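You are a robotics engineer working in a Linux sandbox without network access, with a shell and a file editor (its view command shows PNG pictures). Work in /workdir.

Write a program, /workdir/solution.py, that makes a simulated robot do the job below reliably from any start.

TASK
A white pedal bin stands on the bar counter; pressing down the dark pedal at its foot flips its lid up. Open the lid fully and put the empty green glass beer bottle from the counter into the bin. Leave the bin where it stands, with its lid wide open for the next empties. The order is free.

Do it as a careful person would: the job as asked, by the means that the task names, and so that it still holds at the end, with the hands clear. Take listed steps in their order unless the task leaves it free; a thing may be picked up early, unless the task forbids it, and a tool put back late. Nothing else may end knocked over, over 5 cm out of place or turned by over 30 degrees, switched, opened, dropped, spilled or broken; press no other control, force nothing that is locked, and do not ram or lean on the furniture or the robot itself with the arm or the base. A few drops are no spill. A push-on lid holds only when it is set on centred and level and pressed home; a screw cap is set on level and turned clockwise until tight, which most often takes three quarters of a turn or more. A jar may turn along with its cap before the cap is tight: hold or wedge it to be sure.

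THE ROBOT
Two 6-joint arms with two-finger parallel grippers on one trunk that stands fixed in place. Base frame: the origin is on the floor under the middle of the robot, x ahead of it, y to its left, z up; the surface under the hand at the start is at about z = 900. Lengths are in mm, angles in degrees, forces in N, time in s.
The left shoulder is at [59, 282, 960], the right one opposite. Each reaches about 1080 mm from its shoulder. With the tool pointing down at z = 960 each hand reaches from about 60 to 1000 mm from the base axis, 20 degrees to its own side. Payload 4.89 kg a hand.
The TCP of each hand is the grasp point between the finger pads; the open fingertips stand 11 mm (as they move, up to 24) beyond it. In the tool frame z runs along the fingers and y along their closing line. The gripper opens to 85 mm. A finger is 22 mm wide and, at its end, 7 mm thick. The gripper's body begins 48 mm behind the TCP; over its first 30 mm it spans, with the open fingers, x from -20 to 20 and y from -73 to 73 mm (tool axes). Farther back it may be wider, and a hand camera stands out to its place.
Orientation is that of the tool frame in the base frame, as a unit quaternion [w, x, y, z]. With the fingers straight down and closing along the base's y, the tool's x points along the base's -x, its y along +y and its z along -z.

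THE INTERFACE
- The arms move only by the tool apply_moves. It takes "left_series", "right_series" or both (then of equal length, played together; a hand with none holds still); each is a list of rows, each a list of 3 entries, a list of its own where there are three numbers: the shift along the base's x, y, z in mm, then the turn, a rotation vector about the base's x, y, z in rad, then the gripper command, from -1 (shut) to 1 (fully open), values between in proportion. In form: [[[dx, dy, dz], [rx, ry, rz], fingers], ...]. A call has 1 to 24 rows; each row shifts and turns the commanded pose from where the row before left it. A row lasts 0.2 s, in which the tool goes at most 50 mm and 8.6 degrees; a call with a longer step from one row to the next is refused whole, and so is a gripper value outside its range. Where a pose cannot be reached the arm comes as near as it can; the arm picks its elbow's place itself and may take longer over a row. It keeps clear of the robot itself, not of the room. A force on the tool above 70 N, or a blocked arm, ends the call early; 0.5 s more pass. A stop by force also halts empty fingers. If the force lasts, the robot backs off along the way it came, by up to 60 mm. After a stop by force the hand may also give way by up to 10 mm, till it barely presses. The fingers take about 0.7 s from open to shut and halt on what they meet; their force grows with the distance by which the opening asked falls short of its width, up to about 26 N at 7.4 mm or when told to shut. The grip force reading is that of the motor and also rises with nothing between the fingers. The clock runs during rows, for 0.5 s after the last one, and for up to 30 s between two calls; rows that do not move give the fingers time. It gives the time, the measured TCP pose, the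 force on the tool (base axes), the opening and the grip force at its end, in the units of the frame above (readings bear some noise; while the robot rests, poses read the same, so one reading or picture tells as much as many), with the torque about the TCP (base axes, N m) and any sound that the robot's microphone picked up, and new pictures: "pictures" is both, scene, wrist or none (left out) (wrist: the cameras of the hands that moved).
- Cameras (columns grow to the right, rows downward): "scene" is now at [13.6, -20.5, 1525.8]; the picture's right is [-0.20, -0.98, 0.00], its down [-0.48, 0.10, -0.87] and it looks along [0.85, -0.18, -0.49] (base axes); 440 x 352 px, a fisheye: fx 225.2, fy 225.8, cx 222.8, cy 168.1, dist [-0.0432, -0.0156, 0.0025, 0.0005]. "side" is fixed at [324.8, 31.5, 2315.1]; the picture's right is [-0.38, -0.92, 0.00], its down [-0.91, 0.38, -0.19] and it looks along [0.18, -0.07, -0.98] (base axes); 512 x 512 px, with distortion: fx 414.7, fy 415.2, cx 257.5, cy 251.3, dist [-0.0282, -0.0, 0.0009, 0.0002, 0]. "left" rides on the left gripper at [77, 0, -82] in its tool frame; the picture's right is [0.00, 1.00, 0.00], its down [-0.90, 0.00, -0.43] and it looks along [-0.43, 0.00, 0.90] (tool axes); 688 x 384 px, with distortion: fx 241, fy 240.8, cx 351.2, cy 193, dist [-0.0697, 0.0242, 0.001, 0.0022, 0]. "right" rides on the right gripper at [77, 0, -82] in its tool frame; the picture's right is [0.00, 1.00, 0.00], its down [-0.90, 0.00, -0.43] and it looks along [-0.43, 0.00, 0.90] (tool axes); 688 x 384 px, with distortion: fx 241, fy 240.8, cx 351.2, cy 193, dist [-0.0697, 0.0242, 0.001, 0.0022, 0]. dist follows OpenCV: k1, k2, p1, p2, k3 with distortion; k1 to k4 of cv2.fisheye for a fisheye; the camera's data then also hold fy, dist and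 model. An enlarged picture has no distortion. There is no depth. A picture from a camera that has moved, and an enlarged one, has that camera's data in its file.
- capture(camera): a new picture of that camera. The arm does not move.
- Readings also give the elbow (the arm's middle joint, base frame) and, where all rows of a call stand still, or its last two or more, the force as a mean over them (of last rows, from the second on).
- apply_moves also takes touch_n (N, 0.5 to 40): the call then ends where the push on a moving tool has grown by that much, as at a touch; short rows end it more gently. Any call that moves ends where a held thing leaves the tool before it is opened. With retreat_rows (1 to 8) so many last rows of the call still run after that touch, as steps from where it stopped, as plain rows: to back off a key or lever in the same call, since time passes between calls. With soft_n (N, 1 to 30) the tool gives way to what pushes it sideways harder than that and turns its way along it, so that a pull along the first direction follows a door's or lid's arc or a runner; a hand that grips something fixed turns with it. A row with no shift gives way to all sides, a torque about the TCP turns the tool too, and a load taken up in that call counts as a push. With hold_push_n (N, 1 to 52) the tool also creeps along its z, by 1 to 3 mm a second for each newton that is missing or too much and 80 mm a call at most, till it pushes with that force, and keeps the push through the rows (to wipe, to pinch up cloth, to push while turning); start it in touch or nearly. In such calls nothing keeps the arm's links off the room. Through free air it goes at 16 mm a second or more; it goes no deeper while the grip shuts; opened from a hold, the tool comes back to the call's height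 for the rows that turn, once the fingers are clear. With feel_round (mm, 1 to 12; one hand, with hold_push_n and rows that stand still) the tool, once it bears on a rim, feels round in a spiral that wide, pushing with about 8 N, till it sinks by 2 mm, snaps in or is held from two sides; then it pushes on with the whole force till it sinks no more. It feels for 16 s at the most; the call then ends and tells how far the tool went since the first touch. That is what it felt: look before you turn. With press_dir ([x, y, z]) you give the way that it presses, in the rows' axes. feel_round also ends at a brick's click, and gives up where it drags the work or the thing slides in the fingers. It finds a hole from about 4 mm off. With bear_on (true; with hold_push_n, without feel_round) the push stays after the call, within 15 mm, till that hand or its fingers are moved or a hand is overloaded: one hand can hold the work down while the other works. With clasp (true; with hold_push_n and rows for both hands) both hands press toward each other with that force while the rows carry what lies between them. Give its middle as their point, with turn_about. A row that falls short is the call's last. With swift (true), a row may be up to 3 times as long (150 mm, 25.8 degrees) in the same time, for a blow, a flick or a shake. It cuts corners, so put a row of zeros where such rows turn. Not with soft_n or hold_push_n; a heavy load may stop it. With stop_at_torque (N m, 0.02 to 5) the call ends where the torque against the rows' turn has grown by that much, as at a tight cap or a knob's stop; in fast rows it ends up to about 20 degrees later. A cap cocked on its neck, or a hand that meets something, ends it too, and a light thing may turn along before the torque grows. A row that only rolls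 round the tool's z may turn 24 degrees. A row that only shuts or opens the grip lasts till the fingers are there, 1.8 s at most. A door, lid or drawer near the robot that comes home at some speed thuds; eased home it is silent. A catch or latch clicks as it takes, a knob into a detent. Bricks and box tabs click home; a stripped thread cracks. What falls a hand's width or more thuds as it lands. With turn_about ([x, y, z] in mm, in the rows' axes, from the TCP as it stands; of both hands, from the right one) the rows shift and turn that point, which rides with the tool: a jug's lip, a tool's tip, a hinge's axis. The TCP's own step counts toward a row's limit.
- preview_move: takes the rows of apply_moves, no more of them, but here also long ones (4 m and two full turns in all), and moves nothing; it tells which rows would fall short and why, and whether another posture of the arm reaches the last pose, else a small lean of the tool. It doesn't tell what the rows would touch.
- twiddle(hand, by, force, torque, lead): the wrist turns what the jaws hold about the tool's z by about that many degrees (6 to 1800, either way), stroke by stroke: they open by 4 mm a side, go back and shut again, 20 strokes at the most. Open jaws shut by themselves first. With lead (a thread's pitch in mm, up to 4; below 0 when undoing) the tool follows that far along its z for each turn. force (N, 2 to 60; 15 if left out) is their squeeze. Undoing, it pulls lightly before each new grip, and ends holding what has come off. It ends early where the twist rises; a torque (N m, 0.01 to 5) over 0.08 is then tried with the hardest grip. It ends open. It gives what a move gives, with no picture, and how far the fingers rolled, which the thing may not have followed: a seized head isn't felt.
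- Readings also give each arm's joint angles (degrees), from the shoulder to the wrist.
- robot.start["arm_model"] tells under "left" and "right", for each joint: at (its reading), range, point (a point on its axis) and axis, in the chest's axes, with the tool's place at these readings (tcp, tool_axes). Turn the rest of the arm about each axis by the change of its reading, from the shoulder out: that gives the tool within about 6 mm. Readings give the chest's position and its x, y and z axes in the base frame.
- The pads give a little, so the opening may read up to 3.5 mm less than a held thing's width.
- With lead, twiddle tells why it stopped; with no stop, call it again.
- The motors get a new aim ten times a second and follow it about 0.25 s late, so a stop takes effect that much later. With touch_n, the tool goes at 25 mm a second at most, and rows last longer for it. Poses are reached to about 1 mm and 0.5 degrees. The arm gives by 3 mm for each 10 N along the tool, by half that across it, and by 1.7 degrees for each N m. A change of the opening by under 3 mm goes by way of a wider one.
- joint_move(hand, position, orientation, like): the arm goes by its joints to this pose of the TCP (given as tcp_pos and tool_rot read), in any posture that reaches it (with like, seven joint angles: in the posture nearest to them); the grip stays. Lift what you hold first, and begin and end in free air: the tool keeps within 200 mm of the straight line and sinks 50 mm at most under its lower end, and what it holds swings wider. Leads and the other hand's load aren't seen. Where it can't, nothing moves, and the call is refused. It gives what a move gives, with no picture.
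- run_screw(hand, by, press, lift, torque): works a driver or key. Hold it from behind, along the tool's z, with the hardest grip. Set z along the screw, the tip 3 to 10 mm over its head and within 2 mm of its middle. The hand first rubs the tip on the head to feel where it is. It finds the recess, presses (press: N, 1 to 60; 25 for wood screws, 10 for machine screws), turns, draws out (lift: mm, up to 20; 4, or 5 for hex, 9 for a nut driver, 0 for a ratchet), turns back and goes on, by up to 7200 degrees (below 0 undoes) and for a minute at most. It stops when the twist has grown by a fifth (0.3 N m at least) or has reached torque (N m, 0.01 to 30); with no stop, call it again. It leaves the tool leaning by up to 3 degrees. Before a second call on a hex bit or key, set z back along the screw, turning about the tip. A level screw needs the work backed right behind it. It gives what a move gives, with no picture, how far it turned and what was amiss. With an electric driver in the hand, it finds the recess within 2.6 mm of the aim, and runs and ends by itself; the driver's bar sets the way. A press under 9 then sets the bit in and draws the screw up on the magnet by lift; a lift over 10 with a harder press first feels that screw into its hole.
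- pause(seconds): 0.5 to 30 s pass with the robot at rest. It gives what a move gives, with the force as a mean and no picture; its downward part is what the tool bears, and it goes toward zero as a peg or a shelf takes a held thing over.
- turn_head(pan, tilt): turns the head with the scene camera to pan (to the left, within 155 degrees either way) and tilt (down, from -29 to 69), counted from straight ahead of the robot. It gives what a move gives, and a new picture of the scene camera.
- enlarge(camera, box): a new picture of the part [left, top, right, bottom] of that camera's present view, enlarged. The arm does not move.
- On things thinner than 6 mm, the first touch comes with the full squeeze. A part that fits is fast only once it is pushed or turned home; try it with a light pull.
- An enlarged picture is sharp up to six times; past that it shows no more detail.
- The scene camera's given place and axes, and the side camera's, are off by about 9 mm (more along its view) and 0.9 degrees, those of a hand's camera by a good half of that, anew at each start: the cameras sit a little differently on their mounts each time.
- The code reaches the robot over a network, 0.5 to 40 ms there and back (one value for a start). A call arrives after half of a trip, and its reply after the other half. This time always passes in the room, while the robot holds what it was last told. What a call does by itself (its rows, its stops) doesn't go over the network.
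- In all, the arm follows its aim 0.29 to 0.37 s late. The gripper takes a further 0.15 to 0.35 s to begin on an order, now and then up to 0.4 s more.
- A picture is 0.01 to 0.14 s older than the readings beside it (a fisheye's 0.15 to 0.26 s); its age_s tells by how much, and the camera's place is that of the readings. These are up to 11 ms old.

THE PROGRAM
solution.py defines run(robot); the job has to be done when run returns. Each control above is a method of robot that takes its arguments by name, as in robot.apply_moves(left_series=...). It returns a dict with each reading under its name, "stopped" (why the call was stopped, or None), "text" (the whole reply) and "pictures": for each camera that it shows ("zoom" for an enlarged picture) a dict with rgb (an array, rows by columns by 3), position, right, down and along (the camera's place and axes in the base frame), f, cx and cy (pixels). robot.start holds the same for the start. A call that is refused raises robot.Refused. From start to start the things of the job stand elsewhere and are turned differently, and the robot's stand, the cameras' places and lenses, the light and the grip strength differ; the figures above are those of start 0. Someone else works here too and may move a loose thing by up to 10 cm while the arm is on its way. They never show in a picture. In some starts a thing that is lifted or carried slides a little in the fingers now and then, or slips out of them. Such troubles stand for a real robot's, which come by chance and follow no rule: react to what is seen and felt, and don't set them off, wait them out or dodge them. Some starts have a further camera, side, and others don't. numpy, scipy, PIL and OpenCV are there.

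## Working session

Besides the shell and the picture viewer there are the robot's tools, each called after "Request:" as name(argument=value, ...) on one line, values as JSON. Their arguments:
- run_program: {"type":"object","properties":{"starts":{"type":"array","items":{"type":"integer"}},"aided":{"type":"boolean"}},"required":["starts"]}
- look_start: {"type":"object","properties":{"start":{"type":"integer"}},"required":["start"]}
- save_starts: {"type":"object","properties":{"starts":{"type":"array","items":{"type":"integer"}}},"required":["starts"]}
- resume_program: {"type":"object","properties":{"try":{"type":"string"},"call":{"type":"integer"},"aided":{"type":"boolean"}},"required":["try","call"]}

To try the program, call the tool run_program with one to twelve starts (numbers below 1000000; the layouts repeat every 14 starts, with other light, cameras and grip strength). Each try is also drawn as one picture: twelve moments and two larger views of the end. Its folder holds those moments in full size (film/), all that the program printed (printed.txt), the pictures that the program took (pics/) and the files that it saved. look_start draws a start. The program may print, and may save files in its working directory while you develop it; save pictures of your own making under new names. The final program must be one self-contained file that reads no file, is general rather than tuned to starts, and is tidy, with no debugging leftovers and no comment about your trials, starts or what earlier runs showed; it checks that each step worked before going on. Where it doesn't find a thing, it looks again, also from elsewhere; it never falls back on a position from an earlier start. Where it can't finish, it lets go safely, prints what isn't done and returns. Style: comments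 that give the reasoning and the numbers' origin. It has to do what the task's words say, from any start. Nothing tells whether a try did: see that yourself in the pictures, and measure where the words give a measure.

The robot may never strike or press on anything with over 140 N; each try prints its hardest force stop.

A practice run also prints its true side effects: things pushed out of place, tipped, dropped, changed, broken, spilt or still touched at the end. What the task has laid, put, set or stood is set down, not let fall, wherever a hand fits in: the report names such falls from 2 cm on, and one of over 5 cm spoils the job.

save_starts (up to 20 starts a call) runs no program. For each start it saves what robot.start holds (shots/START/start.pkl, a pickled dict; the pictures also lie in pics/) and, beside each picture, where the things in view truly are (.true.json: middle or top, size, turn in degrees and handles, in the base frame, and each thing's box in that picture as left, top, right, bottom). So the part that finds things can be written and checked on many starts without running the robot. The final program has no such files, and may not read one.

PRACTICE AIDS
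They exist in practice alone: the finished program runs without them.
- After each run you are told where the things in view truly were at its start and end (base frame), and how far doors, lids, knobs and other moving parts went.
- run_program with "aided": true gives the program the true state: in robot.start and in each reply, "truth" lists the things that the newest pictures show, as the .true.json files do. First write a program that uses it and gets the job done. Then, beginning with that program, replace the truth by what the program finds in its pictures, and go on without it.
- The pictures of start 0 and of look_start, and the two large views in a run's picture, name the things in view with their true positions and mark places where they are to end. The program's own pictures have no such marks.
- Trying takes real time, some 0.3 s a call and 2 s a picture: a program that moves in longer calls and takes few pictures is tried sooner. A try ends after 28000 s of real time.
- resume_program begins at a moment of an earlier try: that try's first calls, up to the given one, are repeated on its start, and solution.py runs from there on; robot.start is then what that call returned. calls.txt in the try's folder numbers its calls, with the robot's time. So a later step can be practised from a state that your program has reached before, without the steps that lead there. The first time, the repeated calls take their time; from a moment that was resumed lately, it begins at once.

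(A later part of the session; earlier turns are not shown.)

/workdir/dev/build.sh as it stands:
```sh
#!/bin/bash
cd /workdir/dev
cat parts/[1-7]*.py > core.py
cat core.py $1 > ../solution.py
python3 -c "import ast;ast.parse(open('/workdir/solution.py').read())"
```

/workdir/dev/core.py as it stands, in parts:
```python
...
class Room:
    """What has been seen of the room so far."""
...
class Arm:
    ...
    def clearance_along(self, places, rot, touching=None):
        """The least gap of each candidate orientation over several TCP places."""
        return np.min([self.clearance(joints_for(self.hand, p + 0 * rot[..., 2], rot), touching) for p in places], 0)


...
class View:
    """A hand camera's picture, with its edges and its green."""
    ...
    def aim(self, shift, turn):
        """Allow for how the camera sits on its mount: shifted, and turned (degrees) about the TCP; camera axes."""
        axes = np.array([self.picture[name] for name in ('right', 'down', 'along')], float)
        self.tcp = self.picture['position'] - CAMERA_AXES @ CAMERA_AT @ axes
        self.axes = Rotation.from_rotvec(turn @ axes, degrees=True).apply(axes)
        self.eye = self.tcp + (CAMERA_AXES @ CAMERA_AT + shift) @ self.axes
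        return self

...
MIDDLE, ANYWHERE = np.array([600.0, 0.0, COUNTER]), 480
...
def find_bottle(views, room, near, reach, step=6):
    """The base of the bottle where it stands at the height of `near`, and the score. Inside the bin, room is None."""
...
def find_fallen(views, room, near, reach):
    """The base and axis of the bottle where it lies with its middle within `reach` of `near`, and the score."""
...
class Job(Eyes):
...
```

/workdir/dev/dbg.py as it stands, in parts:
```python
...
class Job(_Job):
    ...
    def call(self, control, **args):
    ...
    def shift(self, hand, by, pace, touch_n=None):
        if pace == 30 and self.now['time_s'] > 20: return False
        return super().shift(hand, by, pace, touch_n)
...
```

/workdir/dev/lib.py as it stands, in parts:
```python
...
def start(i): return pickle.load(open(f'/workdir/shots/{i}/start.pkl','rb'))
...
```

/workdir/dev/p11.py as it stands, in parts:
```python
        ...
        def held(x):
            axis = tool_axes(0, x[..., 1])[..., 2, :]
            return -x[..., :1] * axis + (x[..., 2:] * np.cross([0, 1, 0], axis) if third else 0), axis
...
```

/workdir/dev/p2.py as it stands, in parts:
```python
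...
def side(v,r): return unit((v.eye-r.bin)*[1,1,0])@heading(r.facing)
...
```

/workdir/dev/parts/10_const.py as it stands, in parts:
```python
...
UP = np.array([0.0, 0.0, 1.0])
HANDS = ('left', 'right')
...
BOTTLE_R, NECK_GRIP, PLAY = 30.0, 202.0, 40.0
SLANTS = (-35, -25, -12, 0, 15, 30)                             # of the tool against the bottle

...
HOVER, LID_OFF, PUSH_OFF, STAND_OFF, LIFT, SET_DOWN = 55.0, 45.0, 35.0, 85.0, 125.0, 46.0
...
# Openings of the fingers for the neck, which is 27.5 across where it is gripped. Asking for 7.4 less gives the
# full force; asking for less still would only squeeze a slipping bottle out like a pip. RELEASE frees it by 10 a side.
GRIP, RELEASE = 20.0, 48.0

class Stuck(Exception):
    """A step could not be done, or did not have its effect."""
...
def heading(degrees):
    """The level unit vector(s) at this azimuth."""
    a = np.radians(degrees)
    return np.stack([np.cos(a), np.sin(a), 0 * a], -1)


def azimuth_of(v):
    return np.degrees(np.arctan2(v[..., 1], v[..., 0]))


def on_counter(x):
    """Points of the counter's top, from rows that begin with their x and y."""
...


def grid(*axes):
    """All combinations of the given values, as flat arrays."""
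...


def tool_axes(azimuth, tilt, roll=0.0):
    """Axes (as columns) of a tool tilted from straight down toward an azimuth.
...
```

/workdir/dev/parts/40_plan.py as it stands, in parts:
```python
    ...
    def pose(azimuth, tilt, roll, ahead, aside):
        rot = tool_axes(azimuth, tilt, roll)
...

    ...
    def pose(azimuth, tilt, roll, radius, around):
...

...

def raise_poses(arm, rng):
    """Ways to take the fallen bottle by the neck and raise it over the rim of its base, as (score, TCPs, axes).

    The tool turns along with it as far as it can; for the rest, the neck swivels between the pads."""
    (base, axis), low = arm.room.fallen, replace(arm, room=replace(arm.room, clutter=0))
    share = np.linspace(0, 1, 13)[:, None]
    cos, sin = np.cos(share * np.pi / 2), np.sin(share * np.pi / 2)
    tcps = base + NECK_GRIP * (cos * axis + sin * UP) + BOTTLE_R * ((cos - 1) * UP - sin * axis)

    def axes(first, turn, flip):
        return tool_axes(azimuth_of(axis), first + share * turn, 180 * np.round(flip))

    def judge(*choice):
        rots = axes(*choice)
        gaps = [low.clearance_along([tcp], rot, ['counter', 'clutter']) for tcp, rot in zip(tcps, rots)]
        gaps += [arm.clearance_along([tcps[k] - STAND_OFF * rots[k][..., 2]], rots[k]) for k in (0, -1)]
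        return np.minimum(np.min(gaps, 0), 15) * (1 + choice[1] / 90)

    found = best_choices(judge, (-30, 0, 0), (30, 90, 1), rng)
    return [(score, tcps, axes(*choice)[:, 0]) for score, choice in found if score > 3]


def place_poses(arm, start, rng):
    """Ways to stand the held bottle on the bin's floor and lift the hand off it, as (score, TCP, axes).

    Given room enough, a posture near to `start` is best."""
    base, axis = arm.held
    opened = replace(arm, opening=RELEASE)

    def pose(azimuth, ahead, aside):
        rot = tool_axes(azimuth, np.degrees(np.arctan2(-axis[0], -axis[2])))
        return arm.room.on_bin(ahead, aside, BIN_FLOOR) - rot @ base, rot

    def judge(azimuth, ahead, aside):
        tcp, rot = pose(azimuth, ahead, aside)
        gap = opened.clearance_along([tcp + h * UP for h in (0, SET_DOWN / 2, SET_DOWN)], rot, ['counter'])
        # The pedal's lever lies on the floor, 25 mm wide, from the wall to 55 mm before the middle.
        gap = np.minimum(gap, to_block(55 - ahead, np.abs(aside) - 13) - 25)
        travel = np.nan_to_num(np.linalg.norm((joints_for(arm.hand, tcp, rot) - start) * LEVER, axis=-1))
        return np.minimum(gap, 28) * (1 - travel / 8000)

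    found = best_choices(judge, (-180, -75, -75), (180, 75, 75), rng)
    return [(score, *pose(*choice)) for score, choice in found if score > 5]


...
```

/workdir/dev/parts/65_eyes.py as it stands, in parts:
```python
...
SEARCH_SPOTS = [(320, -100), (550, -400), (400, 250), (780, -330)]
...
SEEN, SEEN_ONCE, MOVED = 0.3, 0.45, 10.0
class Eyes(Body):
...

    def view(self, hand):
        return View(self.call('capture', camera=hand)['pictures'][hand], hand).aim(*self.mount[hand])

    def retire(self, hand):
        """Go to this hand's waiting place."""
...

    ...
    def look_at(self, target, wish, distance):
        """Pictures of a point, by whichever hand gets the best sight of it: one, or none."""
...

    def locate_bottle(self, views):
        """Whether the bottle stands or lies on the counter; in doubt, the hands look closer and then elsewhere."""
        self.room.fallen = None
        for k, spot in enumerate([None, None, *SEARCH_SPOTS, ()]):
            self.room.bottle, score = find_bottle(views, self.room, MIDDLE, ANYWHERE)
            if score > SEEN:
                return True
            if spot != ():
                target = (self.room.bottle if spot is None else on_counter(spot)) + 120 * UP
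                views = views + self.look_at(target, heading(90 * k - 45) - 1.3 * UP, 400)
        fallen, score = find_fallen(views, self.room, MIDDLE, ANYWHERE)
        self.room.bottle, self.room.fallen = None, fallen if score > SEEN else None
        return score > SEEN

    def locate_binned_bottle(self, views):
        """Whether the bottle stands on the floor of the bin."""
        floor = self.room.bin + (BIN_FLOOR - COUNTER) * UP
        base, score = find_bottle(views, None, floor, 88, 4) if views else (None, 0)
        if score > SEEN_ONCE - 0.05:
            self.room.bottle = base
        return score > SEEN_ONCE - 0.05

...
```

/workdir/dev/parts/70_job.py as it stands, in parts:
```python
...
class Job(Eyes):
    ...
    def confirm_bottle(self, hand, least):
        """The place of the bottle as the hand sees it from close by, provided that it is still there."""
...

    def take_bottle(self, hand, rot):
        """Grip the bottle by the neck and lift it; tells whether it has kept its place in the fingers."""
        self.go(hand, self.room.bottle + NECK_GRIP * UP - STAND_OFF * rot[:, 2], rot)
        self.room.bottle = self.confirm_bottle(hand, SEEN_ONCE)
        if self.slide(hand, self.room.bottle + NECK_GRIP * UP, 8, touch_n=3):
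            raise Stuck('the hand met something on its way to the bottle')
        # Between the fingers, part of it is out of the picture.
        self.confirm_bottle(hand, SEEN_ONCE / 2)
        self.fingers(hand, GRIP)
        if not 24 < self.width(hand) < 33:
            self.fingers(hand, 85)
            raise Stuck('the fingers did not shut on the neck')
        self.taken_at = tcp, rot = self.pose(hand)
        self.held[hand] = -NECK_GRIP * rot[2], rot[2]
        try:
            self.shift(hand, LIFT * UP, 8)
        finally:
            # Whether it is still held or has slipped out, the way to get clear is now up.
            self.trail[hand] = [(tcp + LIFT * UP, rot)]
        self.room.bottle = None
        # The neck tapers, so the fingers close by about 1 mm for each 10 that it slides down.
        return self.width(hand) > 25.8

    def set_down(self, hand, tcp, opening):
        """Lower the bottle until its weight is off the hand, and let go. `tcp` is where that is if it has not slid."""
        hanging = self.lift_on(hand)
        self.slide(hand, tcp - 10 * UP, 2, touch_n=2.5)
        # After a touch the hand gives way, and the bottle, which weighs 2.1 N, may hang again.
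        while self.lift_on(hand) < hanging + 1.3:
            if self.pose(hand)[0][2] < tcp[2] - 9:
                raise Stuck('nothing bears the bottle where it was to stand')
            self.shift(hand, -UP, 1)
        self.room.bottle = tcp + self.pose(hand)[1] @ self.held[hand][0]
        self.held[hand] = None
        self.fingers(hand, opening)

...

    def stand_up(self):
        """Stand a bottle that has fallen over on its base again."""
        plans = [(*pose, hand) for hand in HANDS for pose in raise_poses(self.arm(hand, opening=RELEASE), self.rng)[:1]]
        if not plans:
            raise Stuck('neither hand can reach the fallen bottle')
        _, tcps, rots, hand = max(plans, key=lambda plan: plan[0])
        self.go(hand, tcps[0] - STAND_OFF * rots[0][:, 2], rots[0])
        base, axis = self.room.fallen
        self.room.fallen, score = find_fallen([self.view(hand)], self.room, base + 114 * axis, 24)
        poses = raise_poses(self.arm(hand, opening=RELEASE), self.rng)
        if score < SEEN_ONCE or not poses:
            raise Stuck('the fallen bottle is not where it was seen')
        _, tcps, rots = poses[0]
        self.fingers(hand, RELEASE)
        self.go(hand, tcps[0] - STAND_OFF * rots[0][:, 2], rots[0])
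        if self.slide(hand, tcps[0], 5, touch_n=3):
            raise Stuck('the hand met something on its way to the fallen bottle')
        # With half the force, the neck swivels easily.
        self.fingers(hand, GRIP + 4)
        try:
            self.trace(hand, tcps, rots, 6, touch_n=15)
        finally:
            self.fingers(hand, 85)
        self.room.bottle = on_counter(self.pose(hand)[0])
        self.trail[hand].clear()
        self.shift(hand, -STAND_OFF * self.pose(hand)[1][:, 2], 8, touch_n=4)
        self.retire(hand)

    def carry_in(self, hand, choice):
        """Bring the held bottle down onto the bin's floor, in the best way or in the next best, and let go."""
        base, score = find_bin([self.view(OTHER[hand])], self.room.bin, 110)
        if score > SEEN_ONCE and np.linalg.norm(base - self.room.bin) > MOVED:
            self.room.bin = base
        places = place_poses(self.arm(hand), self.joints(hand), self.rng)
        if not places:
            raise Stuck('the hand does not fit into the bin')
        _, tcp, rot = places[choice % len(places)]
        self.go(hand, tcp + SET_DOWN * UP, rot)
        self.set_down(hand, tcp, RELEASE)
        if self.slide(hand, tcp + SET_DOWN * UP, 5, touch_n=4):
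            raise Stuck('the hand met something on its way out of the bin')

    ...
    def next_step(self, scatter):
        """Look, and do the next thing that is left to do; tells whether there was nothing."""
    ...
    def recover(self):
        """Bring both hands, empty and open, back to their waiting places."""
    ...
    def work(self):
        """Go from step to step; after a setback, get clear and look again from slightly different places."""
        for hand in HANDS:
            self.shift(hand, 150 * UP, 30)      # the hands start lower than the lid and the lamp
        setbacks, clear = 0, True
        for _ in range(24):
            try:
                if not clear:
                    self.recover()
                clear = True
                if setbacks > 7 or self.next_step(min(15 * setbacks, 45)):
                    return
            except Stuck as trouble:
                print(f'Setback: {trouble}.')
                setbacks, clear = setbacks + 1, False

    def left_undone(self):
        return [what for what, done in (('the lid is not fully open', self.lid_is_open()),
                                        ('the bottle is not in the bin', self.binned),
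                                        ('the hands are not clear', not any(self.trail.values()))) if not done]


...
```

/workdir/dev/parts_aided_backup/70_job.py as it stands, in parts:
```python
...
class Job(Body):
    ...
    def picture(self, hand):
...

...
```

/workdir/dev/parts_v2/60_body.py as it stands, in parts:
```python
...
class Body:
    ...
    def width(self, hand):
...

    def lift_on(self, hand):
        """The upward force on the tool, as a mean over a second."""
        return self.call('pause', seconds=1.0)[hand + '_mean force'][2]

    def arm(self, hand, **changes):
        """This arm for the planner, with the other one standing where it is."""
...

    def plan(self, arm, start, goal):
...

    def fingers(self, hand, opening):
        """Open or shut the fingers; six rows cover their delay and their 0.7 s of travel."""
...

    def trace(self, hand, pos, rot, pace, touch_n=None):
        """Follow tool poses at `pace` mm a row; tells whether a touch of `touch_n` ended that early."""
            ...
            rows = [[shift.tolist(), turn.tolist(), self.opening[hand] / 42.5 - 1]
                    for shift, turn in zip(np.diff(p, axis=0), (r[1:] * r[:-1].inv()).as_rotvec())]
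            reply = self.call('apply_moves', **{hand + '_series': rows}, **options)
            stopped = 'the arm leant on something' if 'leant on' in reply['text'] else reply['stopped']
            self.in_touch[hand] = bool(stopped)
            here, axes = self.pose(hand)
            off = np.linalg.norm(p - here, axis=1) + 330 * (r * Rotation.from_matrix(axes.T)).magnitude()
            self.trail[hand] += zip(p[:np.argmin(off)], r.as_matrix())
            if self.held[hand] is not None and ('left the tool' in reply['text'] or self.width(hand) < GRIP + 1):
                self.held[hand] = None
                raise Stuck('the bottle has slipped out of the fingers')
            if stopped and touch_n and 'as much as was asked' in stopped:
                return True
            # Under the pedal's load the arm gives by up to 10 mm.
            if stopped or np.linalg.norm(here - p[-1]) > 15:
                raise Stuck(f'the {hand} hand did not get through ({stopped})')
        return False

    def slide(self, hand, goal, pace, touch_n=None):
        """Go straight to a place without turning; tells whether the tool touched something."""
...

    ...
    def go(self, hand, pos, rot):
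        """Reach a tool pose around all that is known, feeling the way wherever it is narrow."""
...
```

Request:
resume_program(try="036_start34", call=93, aided=true)

```text
start 34: the program ran to its end; ended at 1595 s after 303 calls; force stops 0; side effects: none; picture: runs/037_start34/film.png
truly, at the start (base frame, mm): pedal bin lid middle [712.0, -50.0, 1263.0], turned to -0.0 degrees (shut 0.0, open 94.0); empty beer bottle middle [481.0, -114.0, 1014.0], turned 69.0 degrees; pedal bin middle [713.0, -50.0, 1072.0], turned -90.0 degrees; paper cup middle [534.0, 402.0, 933.0], turned -90.0 degrees; paper napkins middle [650.0, 150.0, 966.0], turned -70.0 degrees; marker pen middle [541.0, 216.0, 909.0], turned 5.0 degrees; cream bowl middle [631.0, 326.0, 928.0], turned -90.0 degrees; order pad middle [404.0, 277.0, 904.0], turned -110.0 degrees; bar lamp switch middle [640.0, -371.0, 919.0], turned to 10.0 degrees (shut -10.0, open 10.0); olive money case lid middle [590.0, 521.0, 979.0], turned to -0.0 degrees (shut 0.0, open 95.0); sticky notes middle [496.0, 114.0, 905.0], turned -80.0 degrees; napkin holder middle [650.0, 150.0, 947.0], turned -70.0 degrees; yellow token tin lid middle [429.0, 529.0, 969.0], turned to -0.0 degrees (shut 0.0, open 95.0); pedal middle [563.0, -50.0, 939.0], turned to -0.0 degrees (shut 0.0, open 6.0); olive money case middle [591.0, 521.0, 935.0], turned -86.0 degrees; yellow token tin middle [430.0, 529.0, 930.0], turned -86.0 degrees
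truly, at the end (base frame, mm): pedal bin lid middle [861.0, -50.0, 1374.0], turned to 94.0 degrees (shut 0.0, open 94.0); empty beer bottle middle [482.0, -240.0, 928.0], turned -38.0 degrees; pedal bin middle [713.0, -50.0, 1072.0], turned -90.0 degrees
truly, parts that move: pedal bin lid turns from 0 (shut) to 94 (open) degrees: -0 at the start, -0 to 94 on the way, 94 at the end; bar lamp switch turns from -10 (shut) to 10 (open) degrees: 10 at the start, 10 to 10 on the way, 10 at the end; olive money case lid turns from 0 (shut) to 95 (open) degrees: -0 at the start, -0 to -0 on the way, -0 at the end; yellow token tin lid turns from 0 (shut) to 95 (open) degrees: -0 at the start, -0 to -0 on the way, -0 at the end; pedal turns from 0 (shut) to 6 (open) degrees: -0 at the start, -0 to 3.3 on the way, -0 at the end; cash box key turns from 0 (shut) to 90 (open) degrees: -0 at the start, -0 to -0 on the way, -0 at the end; cash box lid turns from 0 (shut) to 100 (open) degrees: -0 at the start, -0 to -0 on the way, -0 at the end; black coin case lid turns from 0 (shut) to 95 (open) degrees: -0 at the start, -0 to -0 on the way, -0 at the end
 1. -1. -1.] 400 t 673.2
look_at [ 556.  481. 1020.] [ 1.  1. -1.] 400 t 692.1
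look_at [ 320. -100. 1020.] [-1.  1. -1.] 400 t 702.9
look_at [ 550. -400. 1020.] [-1. -1. -1.] 400 t 715.2
look_at [ 400.  250. 1020.] [ 1. -1. -1.] 400 t 739.8
look_at [ 780. -330. 1020.] [ 1.  1. -1.] 400 t 765.5
stand_up t 780.2
Setback: neither hand can reach the fallen bottle.
recover t 780.2
look_at [ 580.  227. 1020.] [ 1. -1. -1.] 400 t 850.8
look_at [ 579.  226. 1020.] [ 1.  1. -1.] 400 t 866.2
look_at [ 320. -100. 1020.] [-1.  1. -1.] 400 t 876.2
look_at [ 550. -400. 1020.] [-1. -1. -1.] 400 t 887.3
look_at [ 400.  250. 1020.] [ 1. -1. -1.] 400 t 910.7
look_at [ 780. -330. 1020.] [ 1.  1. -1.] 400 t 934.1
stand_up t 947.3
Setback: neither hand can reach the fallen bottle.
recover t 947.3
look_at [ 555.  480. 1020.] [ 1. -1. -1.] 400 t 1021.4
look_at [ 555.  477. 1020.] [ 1.  1. -1.] 400 t 1039.3
look_at [ 320. -100. 1020.] [-1.  1. -1.] 400 t 1050.0
look_at [ 550. -400. 1020.] [-1. -1. -1.] 400 t 1062.5
look_at [ 400.  250. 1020.] [ 1. -1. -1.] 400 t 1087.7
look_at [ 780. -330. 1020.] [ 1.  1. -1.] 400 t 1103.9
stand_up t 1117.5
Setback: neither hand can reach the fallen bottle.
recover t 1117.5
look_at [ 135.  477. 1020.] [ 1. -1. -1.] 400 t 1179.8
look_at [ 535.  397. 1020.] [ 1.  1. -1.] 400 t 1196.5
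look_at [ 320. -100. 1020.] [-1.  1. -1.] 400 t 1205.3
look_at [ 550. -400. 1020.] [-1. -1. -1.] 400 t 1215.2
look_at [ 400.  250. 1020.] [ 1. -1. -1.] 400 t 1239.3
look_at [ 780. -330. 1020.] [ 1.  1. -1.] 400 t 1261.3
stand_up t 1273.1
Setback: neither hand can reach the fallen bottle.
recover t 1273.1
look_at [ 130.  483. 1020.] [ 1. -1. -1.] 400 t 1335.5
look_at [ 183.  139. 1020.] [ 1.  1. -1.] 400 t 1350.0
look_at [ 320. -100. 1020.] [-1.  1. -1.] 400 t 1361.9
look_at [ 550. -400. 1020.] [-1. -1. -1.] 400 t 1372.3
look_at [ 400.  250. 1020.] [ 1. -1. -1.] 400 t 1397.1
look_at [ 780. -330. 1020.] [ 1.  1. -1.] 400 t 1420.6
stand_up t 1434.2
Setback: neither hand can reach the fallen bottle.
recover t 1434.2
look_at [ 609.  271. 1020.] [ 1. -1. -1.] 400 t 1498.6
look_at [ 539.  400. 1020.] [ 1.  1. -1.] 400 t 1515.0
look_at [ 320. -100. 1020.] [-1.  1. -1.] 400 t 1526.8
look_at [ 550. -400. 1020.] [-1. -1. -1.] 400 t 1537.2
look_at [ 400.  250. 1020.] [ 1. -1. -1.] 400 t 1560.2
look_at [ 780. -330. 1020.] [ 1.  1. -1.] 400 t 1579.2
stand_up t 1594.7
Setback: neither hand can reach the fallen bottle.
recover t 1594.7
Not done: the bottle is not in the bin.
cpu 1045
```

```bash
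cd /workdir/runs; ls | tail -3; grep -a "find_fallen\|^== stand" 037_start34/finds.txt | cut -c1-200; head -c 1500 037_start34/printed.txt; ls 037_start34/pics | head -30
```

```text
035_start57
036_start34
037_start34
find_fallen 12 (array([ 548.7, -147.6,  930. ]), array([-0.6, -0.8, -0. ])) 0.41
== stand_up 436.6
find_fallen 12 (array([ 549.7, -147.7,  930. ]), array([-0.6, -0.8, -0. ])) 0.37
== stand_up 602.0
find_fallen 12 (array([ 548.1, -147.4,  930. ]), array([-0.6, -0.8, -0. ])) 0.38
== stand_up 780.2
find_fallen 11 (array([ 549.3, -147.5,  930. ]), array([-0.6, -0.8, -0. ])) 0.42
== stand_up 947.3
find_fallen 12 (array([ 549.2, -147.4,  930. ]), array([-0.6, -0.8, -0. ])) 0.36
== stand_up 1117.5
find_fallen 10 (array([ 548.8, -147.3,  930. ]), array([-0.6, -0.8, -0. ])) 0.41
== stand_up 1273.1
find_fallen 11 (array([ 548.6, -147.4,  930. ]), array([-0.6, -0.8, -0. ])) 0.37
== stand_up 1434.2
find_fallen 11 (array([ 548.3, -148.3,  930. ]), array([-0.6, -0.8, -0. ])) 0.35
== stand_up 1594.7
look_at [ 146.  468. 1020.] [ 1. -1. -1.] 400 t 318.5
look_at [ 584.  222. 1020.] [ 1.  1. -1.] 400 t 339.4
look_at [ 320. -100. 1020.] [-1.  1. -1.] 400 t 353.7
look_at [ 550. -400. 1020.] [-1. -1. -1.] 400 t 366.9
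look_at [ 400.  250. 1020.] [ 1. -1. -1.] 400 t 393.5
look_at [ 780. -330. 1020.] [ 1.  1. -1.] 400 t 419.7
stand_up t 436.6
Setback: neither hand can reach the fallen bottle.
recover t 436.6
look_at [ 643. -391. 1020.] [ 1. -1. -1.] 400 t 502.5
look_at [ 741. -463. 1020.] [ 1.  1. -1.] 400 t 524.7
look_at [ 320. -100. 1020.] [-1.  1. -1.] 400 t 535.4
look_at [ 550. -400. 1020.] [-1. -1. -1.] 400 t 545.7
look_at [ 400.  250. 1020.] [ 1. -1. -1.] 400 t 569.0
look_at [ 780. -330. 1020.] [ 1.  1. -1.] 400 t 587.9
stand_up t 602.0
Setback: neither hand can reach the fallen bottle.
recover t 602.0
look_at [ 555.  480. 1020.] [ 1. -1. -1.] 400 t 673.2
look_at [ 556.  481. 1020.] [ 1.  1. -1.] 400 t 692.1
look_at [ 320. -100. 1020.] [-1.  1. -1.] 400 t 702.9
look_at [ 550. -400. 1020.] [-1. -1. -1.] 400 t 715.2
look_at [ 400.  250. 1020.] [ 1. -1. -1.] 400 t 739.8
look_at [ 780. -330. 1020.] [ 1.  1. -1.] 400 t 765.5
stand_up t 780.2
Setback: neither hand can reach the fallen bottle.
recover t 780.2
look_at [ 580.  227. 1020.] [ 1. -1. -1.] 400 t 850.8
look_at [ 579.  226. 1020.] [ 1.  1. -1.] 400 t 866.2
look_at [ 320. -100. 1020.] [-1.  1. -1.] 400 t 876.2
look_at [ 550. -400. 1020.] [-1. -1. -1.] 400 t 887.3
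look_at [ 400.  250. 1020.] [ 1. -1. -1.] 400 t 910.7
look_a121_scene.json
121_scene.png
125_left.json
125_left.png
128_left.json
128_left.png
131_left.json
131_left.png
134_right.json
134_right.png
138_right.json
138_right.png
140_right.json
140_right.png
143_left.json
143_left.png
146_right.json
146_right.png
150_right.json
150_right.png
155_right.json
155_right.png
161_right.json
161_right.png
166_right.json
166_right.png
171_left.json
171_left.png
173_left.json
173_left.png
```

```bash
cd /workdir/dev; cat lib.py | head -40; cat v2.py; cat > t_fal2.py <<'E'
import sys, pickle, glob, json, time
from core import *
from PIL import Image
np.set_printoptions(suppress=True, precision=1)
def load(run):
    log=pickle.load(open(f'../runs/{run}/log.pkl','rb'))
    files=sorted(f for f in glob.glob(f'../runs/{run}/pics/*.json') if ('left' in f or 'right' in f) and 'true' not in f and not f.split('/')[-1].startswith('000'))
    files.sort(key=lambda f:int(f.split('/')[-1].split('_')[0]))
    return log, files
if __name__=='__main__':
    log,files=load(sys.argv[1]); print(len(log),len(files)); print(open(files[0]).read()[:600]); print([e['why'] for e in log][:14])
E
python3 t_fal2.py 037_start34;  python3 t_fal2.py 035_start34 | head -1
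```

```text
import numpy as np, cv2, json, pickle, glob
def load(path):
    p=json.load(open(path.replace('.png','.json')))
    for k in ('position','right','down','along','dist'):
        if k in p: p[k]=np.array(p[k],float)
    p['rgb']=cv2.imread(path)[:,:,::-1].copy()
    return p
def axes(p): return np.array([p['right'],p['down'],p['along']])
def project(p,X):
    c=(np.asarray(X,float)-p['position'])@axes(p).T
    z=np.maximum(c[...,2],1e-6); x=c[...,0]/z; y=c[...,1]/z
    m=p.get('model'); 
    if m=='fisheye':
        rr=np.hypot(c[...,0],c[...,1])+1e-9; t=np.arctan2(rr,c[...,2]); k=p['dist']
        td=t*(1+k[0]*t**2+k[1]*t**4+k[2]*t**6+k[3]*t**8); x=c[...,0]/rr*td; y=c[...,1]/rr*td
    elif m=='radial':
        k1,k2,p1,p2,k3=p['dist']; r2=x*x+y*y; g=1+k1*r2+k2*r2**2+k3*r2**3
        x,y=x*g+2*p1*x*y+p2*(r2+2*x*x), y*g+p1*(r2+2*y*y)+2*p2*x*y
    return np.stack([p['f']*x+p['cx'],p.get('fy',p['f'])*y+p['cy']],-1)
def ray(p,uv):
    uv=np.array(uv,float).reshape(-1,1,2); K=np.array([[p['f'],0,p['cx']],[0,p.get('fy',p['f']),p['cy']],[0,0,1]])
    m=p.get('model')
    if m=='fisheye': n=cv2.fisheye.undistortPoints(uv,K,np.array(p['dist']))
    elif m=='radial': n=cv2.undistortPoints(uv,K,np.array(p['dist']))
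    else: n=cv2.undistortPoints(uv,K,None)
    d=np.c_[n[:,0],np.ones(len(n))]@axes(p); return d/np.linalg.norm(d,axis=1)[:,None]
def hit(p,uv,axis,val):
    d=ray(p,uv); t=(val-p['position'][axis])/d[:,axis]; return p['position']+d*t[:,None]
def tri(obs):
    A=np.zeros((3,3));b=np.zeros(3)
    for p,uv in obs:
        d=ray(p,uv)[0]; M=np.eye(3)-np.outer(d,d); A+=M; b+=M@p['position']
    X=np.linalg.solve(A,b); return X.round(0),[np.round(np.linalg.norm(np.cross(X-p['position'],ray(p,uv)[0])),1) for p,uv in obs]
def start(i): return pickle.load(open(f'/workdir/shots/{i}/start.pkl','rb'))
def truth(i):
    th={}
    for f in glob.glob(f'/workdir/shots/{i%14}/pics/*.true.json'):
        for t in json.load(open(f))['things']: th[t['name']]=t
    return th
def bright(rgb,g=0.65): return (255*(rgb[:,:,::-1]/255.)**g).astype(np.uint8)
from pl import *
import sys
es=entries(sys.argv[1])
sel=[int(a) for a in sys.argv[2:]] or range(len(es))
ims=[bright(load(es[k]['file'])['rgb'],0.75) for k in sel]
mosaic(ims,2,688,384,'m.png',[f"{k} {es[k]['why']}" for k in sel])
91 91
{"position": [723.1, 286.9, 1448.1], "right": [0.4599, -0.6293, 0.6265], "down": [-0.845, -0.0935, 0.5265], "along": [-0.2728, -0.7716, -0.5748], "f": 241.0, "cx": 351.2, "cy": 193.0, "fy": 240.8, "dist": [-0.0697, 0.0242, 0.001, 0.0022, 0], "model": "radial", "age_s": 0.036}
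['look_round/survey', 'look_round/survey', 'look_round/survey', 'look_round/survey', 'look_round/survey', 'look_round/survey', 'look_at/wrapped', 'look_at/wrapped', 'look_at/wrapped', 'look_at/wrapped', 'look_at/wrapped', 'look_at/wrapped', 'look_round/survey', 'look_round/survey']
28 28
```

```bash
cd /workdir/dev; cat > t_fal2.py <<'E'
import sys, pickle, glob, json, time
from core import *
from lib import load as loadpic
np.set_printoptions(suppress=True, precision=1)
def load(run):
    log=pickle.load(open(f'../runs/{run}/log.pkl','rb'))
    files=sorted(f for f in glob.glob(f'../runs/{run}/pics/*.png') if ('left' in f or 'right' in f) and not f.split('/')[-1].startswith('000'))
    files.sort(key=lambda f:int(f.split('/')[-1].split('_')[0]))
    assert len(files)==len(log)
    mount={e['hand']:e['mount'] for e in log}
    return log,(lambda k: View(loadpic(files[k]),log[k]['hand']).aim(*mount[log[k]['hand']]))
if __name__=='__main__':
  for run in sys.argv[1:]:
    log,view=load(run); room=Room(**log[-1]['room'])
    ks=[k for k,e in enumerate(log) if e['why']=='look_round/survey']
    sets=[ks[:6],ks[6:12]] if '037' in run else [ks[:6],ks[-6:]]
    for s in sets:
        t=time.time(); vs=[view(k) for k in s]; r=find_fallen(vs,room,MIDDLE,ANYWHERE); st=find_bottle(vs,room,MIDDLE,ANYWHERE)
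        print(run,s,r[0],f'{r[1]:.2f} standing {st[1]:.2f}',round(time.time()-t),flush=True)
E
(python3 t_fal2.py 037_start34 035_start42 035_start53 > o1.txt & python3 t_fal2.py 035_start35 035_start38 035_start57 > o2.txt; wait); cat o1.txt o2.txt
```

```text
037_start34 [0, 1, 2, 3, 4, 5] (array([ 548.2, -148.2,  930. ]), array([-0.6, -0.8, -0. ])) 0.50 standing 0.13 46
037_start34 [12, 13, 14, 15, 16, 17] (array([ 547.3, -147.8,  930. ]), array([-0.6, -0.8, -0. ])) 0.48 standing 0.12 39
035_start42 [0, 1, 2, 3, 4, 5] (array([550.4, 451.6, 930. ]), array([-0., -1., -0.])) 0.24 standing 0.35 39
035_start42 [22, 23, 24, 25, 26, 27] (array([550.6, 451.7, 930. ]), array([-0., -1., -0.])) 0.23 standing 0.13 39
035_start53 [0, 1, 2, 3, 4, 5] (array([688.1, 482. , 930. ]), array([-0.1, -1. , -0. ])) 0.25 standing 0.56 37
035_start53 [36, 37, 38, 39, 40, 41] (array([626.5,  42.7, 930. ]), array([0.2, 1. , 0. ])) 0.26 standing 0.16 43
035_start35 [0, 1, 2, 3, 4, 5] (array([464.5, 415.4, 930. ]), array([ 0.5, -0.9, -0. ])) 0.24 standing 0.46 44
035_start35 [19, 20, 21, 22, 23, 24] (array([243.4, 241. , 930. ]), array([0.4, 0.9, 0. ])) 0.26 standing 0.13 40
035_start38 [0, 1, 2, 3, 4, 5] (array([616.3, 244.4, 930. ]), array([-0.5,  0.9,  0. ])) 0.24 standing 0.61 37
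035_start38 [19, 20, 21, 22, 23, 24] (array([602.8, 237.4, 930. ]), array([-0.4,  0.9,  0. ])) 0.24 standing 0.17 38
035_start57 [0, 1, 2, 3, 4, 5] (array([748.8, 434.1, 930. ]), array([-1. ,  0.2,  0. ])) 0.22 standing 0.50 38
035_start57 [54, 55, 56, 57, 58, 59] (array([735.1, 125.6, 930. ]), array([-0.4,  0.9,  0. ])) 0.23 standing 0.20 44
```

```bash
cd /workdir/dev; python3 - <<'E'
p='parts/40_plan.py'; s=open(p).read()
a=s.index('def raise_poses'); b=s.index('def place_poses')
s=s[:a]+'''def raise_poses(arm):
    """Ways to take the fallen bottle by the neck and lift it till it hangs, as (score, TCP, axes)."""
    base, axis = arm.room.fallen
    tilt, roll = grid(np.arange(-30, 31, 3), (0, 180))
    rot, tcp = tool_axes(azimuth_of(axis), tilt, roll), base + NECK_GRIP * axis
    low, up = replace(arm, room=replace(arm.room, clutter=0)), [tcp + h * UP for h in (0, NECK_GRIP / 2, NECK_GRIP)]
    gap = np.minimum(low.clearance_along(up, rot, ['counter', 'clutter']),
                     arm.clearance_along([place - STAND_OFF * rot[..., 2] for place in up], rot))
    score = np.minimum(gap, 20) - 0.05 * np.abs(tilt)
    return [(score[k], tcp, rot[k]) for k in np.argsort(-score) if score[k] > 4]


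'''+s[b:]
open(p,'w').write(s)

p='parts/65_eyes.py'; s=open(p).read()
a=s.index('    def locate_bottle'); b=s.index('    def locate_binned_bottle')
s=s[:a]+'''    def locate_bottle(self, views):
        """Whether the bottle stands or lies on the counter; in doubt, the hands look closer and then elsewhere."""
        room = self.room
        room.fallen = None
        for attempt in range(3):
            room.bottle, score = find_bottle(views, room, MIDDLE, ANYWHERE)
            if score > SEEN:
                return True
            fallen, score = find_fallen(views, room, MIDDLE, ANYWHERE)
            if score > SEEN:
                room.bottle, room.fallen = None, fallen
                return True
            for k, spot in enumerate(([room.bottle] * 2, SEARCH_SPOTS, [])[attempt]):
                views = views[-6:] + self.look_at(on_counter(spot) + 120 * UP, heading(90 * k - 45) - 1.3 * UP, 400)
        room.bottle = None
        return False

'''+s[b:]
open(p,'w').write(s)

p='parts/60_body.py'; s=open(p).read()
s=s.replace('''            if self.held[hand] is not None and ('left the tool' in reply['text'] or self.width(hand) < GRIP + 1):
''','''            empty = 'left the tool' in reply['text'] or self.width(hand) < self.opening[hand] + 1
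            if self.held[hand] is not None and empty:
''')
open(p,'w').write(s)

p='parts/70_job.py'; s=open(p).read()
a=s.index('    def take_bottle'); b=s.index('    def set_down')
s=s[:a]+'''    def lift_by_neck(self, hand, opening, height):
        """Shut the fingers on the neck between them, and go up."""
        self.fingers(hand, opening)
        if not max(24, opening + 1) < self.width(hand) < 33:
            self.fingers(hand, 85)
            raise Stuck('the fingers did not shut on the neck')
        tcp, rot = self.pose(hand)
        self.held[hand], self.taken_at = (-NECK_GRIP * rot[2], rot[2]), (on_counter(tcp) + NECK_GRIP * UP, rot)
        try:
            self.shift(hand, height * UP, 8)
        finally:
            # Whether it is still held or has slipped out, the way to get clear is now up.
            self.trail[hand] = [(self.taken_at[0] + LIFT * UP, rot)]
        self.room.bottle = None

    def take_bottle(self, hand, rot):
        """Grip the standing bottle and lift it; tells whether it has kept its place in the fingers."""
        self.go(hand, self.room.bottle + NECK_GRIP * UP - STAND_OFF * rot[:, 2], rot)
        self.room.bottle = self.confirm_bottle(hand, SEEN_ONCE)
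        if self.slide(hand, self.room.bottle + NECK_GRIP * UP, 8, touch_n=3):
            raise Stuck('the hand met something on its way to the bottle')
        # Between the fingers, part of it is out of the picture.
        self.confirm_bottle(hand, SEEN_ONCE / 2)
        self.lift_by_neck(hand, GRIP, LIFT)
        # The neck tapers, so the fingers close by about 1 mm for each 10 that it slides down.
        return self.width(hand) > 25.8

'''+s[b:]
a=s.index('    def stand_up'); b=s.index('    def carry_in')
s=s[:a]+'''    def stand_up(self):
        """Lift a fallen bottle by the neck, so lightly held that it swivels upright by its weight, and stand it there."""
        plans = [(*pose, hand) for hand in HANDS for pose in raise_poses(self.arm(hand, opening=RELEASE))[:1]]
        if not plans:
            raise Stuck('neither hand can reach the fallen bottle')
        _, tcp, rot, hand = max(plans, key=lambda plan: plan[0])
        self.go(hand, tcp - STAND_OFF * rot[:, 2], rot)
        base, axis = self.room.fallen
        (base, axis), score = find_fallen([self.view(hand)], self.room, base + 114 * axis, 12)
        if score < SEEN or np.linalg.norm(base + NECK_GRIP * axis - tcp) > MOVED:
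            raise Stuck('the fallen bottle is not where it was seen')
        self.fingers(hand, RELEASE)
        if self.slide(hand, base + NECK_GRIP * axis, 5, touch_n=3):
            raise Stuck('the hand met something on its way to the fallen bottle')
        self.lift_by_neck(hand, LIGHT_GRIP, NECK_GRIP - BOTTLE_R + SET_DOWN)
        self.set_down(hand, self.taken_at[0], 85)
        self.shift(hand, -STAND_OFF * rot[:, 2], 8, touch_n=4)
        self.retire(hand)

'''+s[b:]
a=s.index('        setbacks, clear = 0, True'); b=s.index('    def left_undone')
s=s[:a]+'''        setbacks, clear = [], True
        for _ in range(24):
            try:
                if not clear:
                    self.recover()
                clear = True
                hopeless = len(setbacks) > 7 or setbacks[-4:] == 4 * setbacks[-1:] != []
                if hopeless or self.next_step(min(15 * len(setbacks), 45)):
                    return
            except Stuck as trouble:
                print(f'Setback: {trouble}.')
                setbacks, clear = setbacks + [str(trouble)], False

'''+s[b:]
open(p,'w').write(s)
p='parts/10_const.py'; s=open(p).read()
s=s.replace('''full force; asking for less still would only squeeze a slipping bottle out like a pip. RELEASE frees it by 10 a side.
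GRIP, RELEASE = 20.0, 48.0''','''full force; asking for less still would only squeeze a slipping bottle out like a pip. The light grip has
# a third of that force, and the release frees the neck by 10 a side.
GRIP, LIGHT_GRIP, RELEASE = 20.0, 24.5, 48.0''')
open(p,'w').write(s)
s=open('dbg.py').read()
s=s.replace("    def view(self, hand):","    def lift_on(self, hand):\n        f = super().lift_on(hand)\n        if 'truth' in self.robot.start and self.held[hand] is not None: print('tilt', [t['tilt'] for t in super().call('capture', camera='scene')['truth'] if 'beer' in t['name']], f, end=' ')\n        return f\n    def view(self, hand):",1)
open('dbg.py','w').write(s)
E
./build.sh dbg.py
```

```text
(no output)
```

Request:
resume_program(try="036_start34", call=93, aided=true)

```text
start 34: the program ran to its end; ended at 563 s after 92 calls; force stops 0; side effects: none; picture: runs/038_start34/film.png
truly, at the start (base frame, mm): pedal bin lid middle [712.0, -50.0, 1263.0], turned to -0.0 degrees (shut 0.0, open 94.0); empty beer bottle middle [481.0, -114.0, 1014.0], turned 69.0 degrees; pedal bin middle [713.0, -50.0, 1072.0], turned -90.0 degrees; paper cup middle [534.0, 402.0, 933.0], turned -90.0 degrees; paper napkins middle [650.0, 150.0, 966.0], turned -70.0 degrees; marker pen middle [541.0, 216.0, 909.0], turned 5.0 degrees; cream bowl middle [631.0, 326.0, 928.0], turned -90.0 degrees; order pad middle [404.0, 277.0, 904.0], turned -110.0 degrees; bar lamp switch middle [640.0, -371.0, 919.0], turned to 10.0 degrees (shut -10.0, open 10.0); olive money case lid middle [590.0, 521.0, 979.0], turned to -0.0 degrees (shut 0.0, open 95.0); sticky notes middle [496.0, 114.0, 905.0], turned -80.0 degrees; napkin holder middle [650.0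, 150.0, 947.0], turned -70.0 degrees; yellow token tin lid middle [429.0, 529.0, 969.0], turned to -0.0 degrees (shut 0.0, open 95.0); pedal middle [563.0, -50.0, 939.0], turned to -0.0 degrees (shut 0.0, open 6.0); olive money case middle [591.0, 521.0, 935.0], turned -86.0 degrees; yellow token tin middle [430.0, 529.0, 930.0], turned -86.0 degrees
truly, at the end (base frame, mm): pedal bin lid middle [861.0, -50.0, 1374.0], turned to 94.0 degrees (shut 0.0, open 94.0); empty beer bottle middle [706.0, -87.0, 1038.0], turned 32.0 degrees; pedal bin middle [713.0, -50.0, 1072.0], turned -90.0 degrees
truly, parts that move: pedal bin lid turns from 0 (shut) to 94 (open) degrees: -0 at the start, -0 to 94 on the way, 94 at the end; bar lamp switch turns from -10 (shut) to 10 (open) degrees: 10 at the start, 10 to 10 on the way, 10 at the end; olive money case lid turns from 0 (shut) to 95 (open) degrees: -0 at the start, -0 to -0 on the way, -0 at the end; yellow token tin lid turns from 0 (shut) to 95 (open) degrees: -0 at the start, -0 to -0 on the way, -0 at the end; pedal turns from 0 (shut) to 6 (open) degrees: -0 at the start, -0 to -0 on the way, -0 at the end
stand_up t 318.5
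w25.7@1038 w24.2@1114 Setback: the bottle has slipped out of the fingers.
recover t 373.8
take_bottle left t 432.5
w28.4@1227   -> True 28.4 
carry_in left 0 t 478.8
w28.4@1273 w28.4@1514 w28.4@1223 w28.4@1171 set_down left [ 708.  -86. 1126.] 48.0 t 495.5
w28.4@1171 tilt [1] -2.13 w28.4@1144 w28.4@1126 w28.4@1127 tilt [1] -1.97 w28.4@1126 w28.4@1126 tilt [1] -1.38 w28.4@1126 w28.4@1126 tilt [0] 2.44 The bottle is in the bin, and the lid is open.
cpu 96
```

```bash
cd /workdir/dev; awk '$2>345 && $2<376' ../runs/038_start34/calls.txt; grep -a fallen ../runs/038_start34/finds.txt; cat > exp12.py <<'E'
OPENING = 20
def run(robot):
    np.set_printoptions(suppress=True, precision=1)
    job = Job(robot); h = 'left' if robot.start['left_grip_width'] < 60 else 'right'
    job.fingers(h, OPENING); g = OPENING / 42.5 - 1
    print(h, job.pose(h)[0], job.pose(h)[1][:, 2], job.pose(h)[1][:, 0], job.width(h), job.now[h + '_finger_force'])
    for k in range(10):
        r = job.call('apply_moves', **{h + '_series': [[[0, 0, 7.5], [0, 0, 0], g]] * 3}, pictures='wrist')
        t = [t for t in r['truth'] if 'beer' in t['name']]
        if t: print(r[h + '_tcp_pos'][2], job.width(h), r[h + '_finger_force'], r[h + '_force'], t[0]['tilt'], round(114 + np.linalg.norm(job.pose(h)[0] - t[0]['centre'])), r['stopped'])
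E
./build.sh exp12.py
```

```text
111 352.8 s apply_moves
112 357.1 s apply_moves
113 357.1 s capture
114 359.9 s apply_moves
115 364.4 s apply_moves
116 366.9 s apply_moves
117 370.8 s apply_moves
118 373.8 s apply_moves
find_fallen 6 (array([ 547.7, -147.3,  930. ]), array([-0.6, -0.8, -0. ])) 0.50
find_fallen 1 (array([ 548.5, -143.5,  930. ]), array([-0.6, -0.8, -0. ])) 0.54
```

Request:
resume_program(try="038_start34", call=115, aided=true)

```text
start 34: the program ran to its end; ended at 380 s after 11 calls; force stops 0; side effects: bar beer is still touched; picture: runs/039_start34/film.png
truly, at the start (base frame, mm): pedal bin lid middle [712.0, -50.0, 1263.0], turned to -0.0 degrees (shut 0.0, open 94.0); empty beer bottle middle [481.0, -114.0, 1014.0], turned 69.0 degrees; pedal bin middle [713.0, -50.0, 1072.0], turned -90.0 degrees; paper cup middle [534.0, 402.0, 933.0], turned -90.0 degrees; paper napkins middle [650.0, 150.0, 966.0], turned -70.0 degrees; marker pen middle [541.0, 216.0, 909.0], turned 5.0 degrees; cream bowl middle [631.0, 326.0, 928.0], turned -90.0 degrees; order pad middle [404.0, 277.0, 904.0], turned -110.0 degrees; bar lamp switch middle [640.0, -371.0, 919.0], turned to 10.0 degrees (shut -10.0, open 10.0); olive money case lid middle [590.0, 521.0, 979.0], turned to -0.0 degrees (shut 0.0, open 95.0); sticky notes middle [496.0, 114.0, 905.0], turned -80.0 degrees; napkin holder middle [650.0, 150.0, 947.0], turned -70.0 degrees; yellow token tin lid middle [429.0, 529.0, 969.0], turned to -0.0 degrees (shut 0.0, open 95.0); pedal middle [563.0, -50.0, 939.0], turned to -0.0 degrees (shut 0.0, open 6.0); olive money case middle [591.0, 521.0, 935.0], turned -86.0 degrees; yellow token tin middle [430.0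, 529.0, 930.0], turned -86.0 degrees
truly, at the end (base frame, mm): pedal bin lid middle [861.0, -50.0, 1374.0], turned to 94.0 degrees (shut 0.0, open 94.0); empty beer bottle middle [455.0, -278.0, 1076.0], turned 30.0 degrees; pedal bin middle [713.0, -50.0, 1072.0], turned -90.0 degrees; bar lamp switch middle [640.0, -371.0, 919.0], turned to 10.0 degrees (shut -10.0, open 10.0); pedal middle [563.0, -50.0, 939.0], turned to -0.0 degrees (shut 0.0, open 6.0)
truly, parts that move: pedal bin lid turns from 0 (shut) to 94 (open) degrees: -0 at the start, -0 to 94 on the way, 94 at the end; bar lamp switch turns from -10 (shut) to 10 (open) degrees: 10 at the start, 10 to 10 on the way, 10 at the end; olive money case lid turns from 0 (shut) to 95 (open) degrees: -0 at the start, -0 to -0 on the way, -0 at the end; yellow token tin lid turns from 0 (shut) to 95 (open) degrees: -0 at the start, -0 to -0 on the way, -0 at the end; pedal turns from 0 (shut) to 6 (open) degrees: -0 at the start, -0 to -0 on the way, -0 at the end
right [ 432.3 -308.1  930.2] [ 0. -0. -1.] [ 0.6  0.8 -0. ] 26.0 24.0
951.9 26.0 23.2 [0.5, 0.8, -1.0] 84 199 None
975.1 26.0 23.3 [0.0, 1.0, -1.3] 77 200 None
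997.4 26.0 23.3 [-0.4, 0.1, -1.2] 69 201 None
1019.7 26.0 23.5 [0.5, 0.9, -1.3] 61 202 None
1041.5 26.0 23.4 [0.3, -0.2, -1.9] 52 202 None
1064.6 26.0 22.5 [0.0, -0.3, -2.1] 41 202 None
1086.5 26.0 22.6 [-0.5, 0.3, -2.3] 27 201 None
1109.5 26.0 22.8 [-1.1, 1.7, -1.9] 17 202 None
1132.3 26.0 22.7 [0.3, -0.4, -1.7] 17 201 None
1154.6 26.0 23.1 [0.5, -0.5, -2.5] 17 201 None
```

```bash
cd /workdir/dev; python3 - <<'E'
p='parts/40_plan.py'; s=open(p).read()
a=s.index('def raise_poses'); b=s.index('def place_poses')
s=s[:a]+'''def raise_poses(arm):
    """Ways to take the fallen bottle by the neck and lift it upright, as (score, TCP, axes, axes at the end)."""
    base, axis = arm.room.fallen
    tilt, roll = grid(np.arange(-30, 31, 3), (0, 180))
    rot, upright = (tool_axes(azimuth_of(axis), tilt + turn, roll) for turn in (0, LAG))
    tcp, low = base + NECK_GRIP * axis, replace(arm, room=replace(arm.room, clutter=0))
    lifted, stood = (on_counter(tcp) + (NECK_GRIP + h) * UP for h in (SET_DOWN, 0))
    gap = np.minimum.reduce([arm.clearance_along([tcp - STAND_OFF * rot[..., 2]], rot),
                             low.clearance_along(np.linspace(tcp, lifted, 4), rot, ['counter', 'clutter']),
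                             arm.clearance_along([lifted, stood, stood - STAND_OFF * upright[..., 2]], upright)])
    score = np.minimum(gap, 20) - 0.05 * np.abs(tilt)
    return [(score[k], tcp, rot[k], upright[k]) for k in np.argsort(-score) if score[k] > 4]


'''+s[b:]
open(p,'w').write(s)

p='parts/60_body.py'; s=open(p).read()
s=s.replace('''            empty = 'left the tool' in reply['text'] or self.width(hand) < self.opening[hand] + 1
            if self.held[hand] is not None and empty:
''','''            if self.held[hand] is not None and ('left the tool' in reply['text'] or self.width(hand) < GRIP + 1):
''')
open(p,'w').write(s)

p='parts/70_job.py'; s=open(p).read()
a=s.index('    def lift_by_neck'); b=s.index('    def take_bottle')
s=s[:a]+'''    def lift_by_neck(self, hand, height, upright):
        """Grip the neck, lift the bottle's base to this height, and turn to the axes in which it hangs upright."""
        self.fingers(hand, GRIP)
        if not 24 < self.width(hand) < 33:
            self.fingers(hand, 85)
            raise Stuck('the fingers did not shut on the neck')
        tcp, rot = self.pose(hand)
        tcp = on_counter(tcp) + NECK_GRIP * UP
        self.held[hand], self.taken_at = (-NECK_GRIP * upright[2], upright[2]), (tcp, upright)
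        try:
            self.trace(hand, [tcp + height * UP] * 2, [rot, upright], 8)
        finally:
            # Whether it is still held or has slipped out, the way to get clear is now up.
            self.trail[hand] = [(tcp + LIFT * UP, upright)]
        self.room.bottle = None

'''+s[b:]
s=s.replace("self.lift_by_neck(hand, GRIP, LIFT)","self.lift_by_neck(hand, LIFT, rot)")
s=s.replace('''so lightly held that it swivels upright by its weight, and stand it there."""''','''so that it swivels upright between the pads, and stand it there."""''')
s=s.replace("_, tcp, rot, hand = max(plans, key=lambda plan: plan[0])\n        self.go(hand, tcp - STAND_OFF","_, tcp, rot, upright, hand = max(plans, key=lambda plan: plan[0])\n        self.go(hand, tcp - STAND_OFF")
s=s.replace('''        self.lift_by_neck(hand, LIGHT_GRIP, NECK_GRIP - BOTTLE_R + SET_DOWN)
        self.set_down(hand, self.taken_at[0], 85)
        self.shift(hand, -STAND_OFF * rot[:, 2], 8, touch_n=4)
''','''        self.lift_by_neck(hand, SET_DOWN, upright)
        self.set_down(hand, self.taken_at[0], 85)
        self.shift(hand, -STAND_OFF * upright[:, 2], 8, touch_n=4)
''')
open(p,'w').write(s)
p='parts/10_const.py'; s=open(p).read()
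s=s.replace(''' The light grip has
# a third of that force, and the release frees the neck by 10 a side.
GRIP, LIGHT_GRIP, RELEASE = 20.0, 24.5, 48.0''','''
GRIP, RELEASE = 20.0, 48.0''')
s=s.replace("SLANTS = (","LAG = 18.0                                                      # by which the pads' friction holds it off the vertical\nSLANTS = (")
open(p,'w').write(s)
E
./build.sh dbg.py; awk '$2>300 && $2<325' ../runs/038_start34/calls.txt
```

```text
103 303.4 s apply_moves
104 307.1 s apply_moves
105 307.1 s capture
106 311.6 s apply_moves
107 315.9 s apply_moves
108 316.0 s capture
109 318.5 s apply_moves
110 318.5 s capture
```

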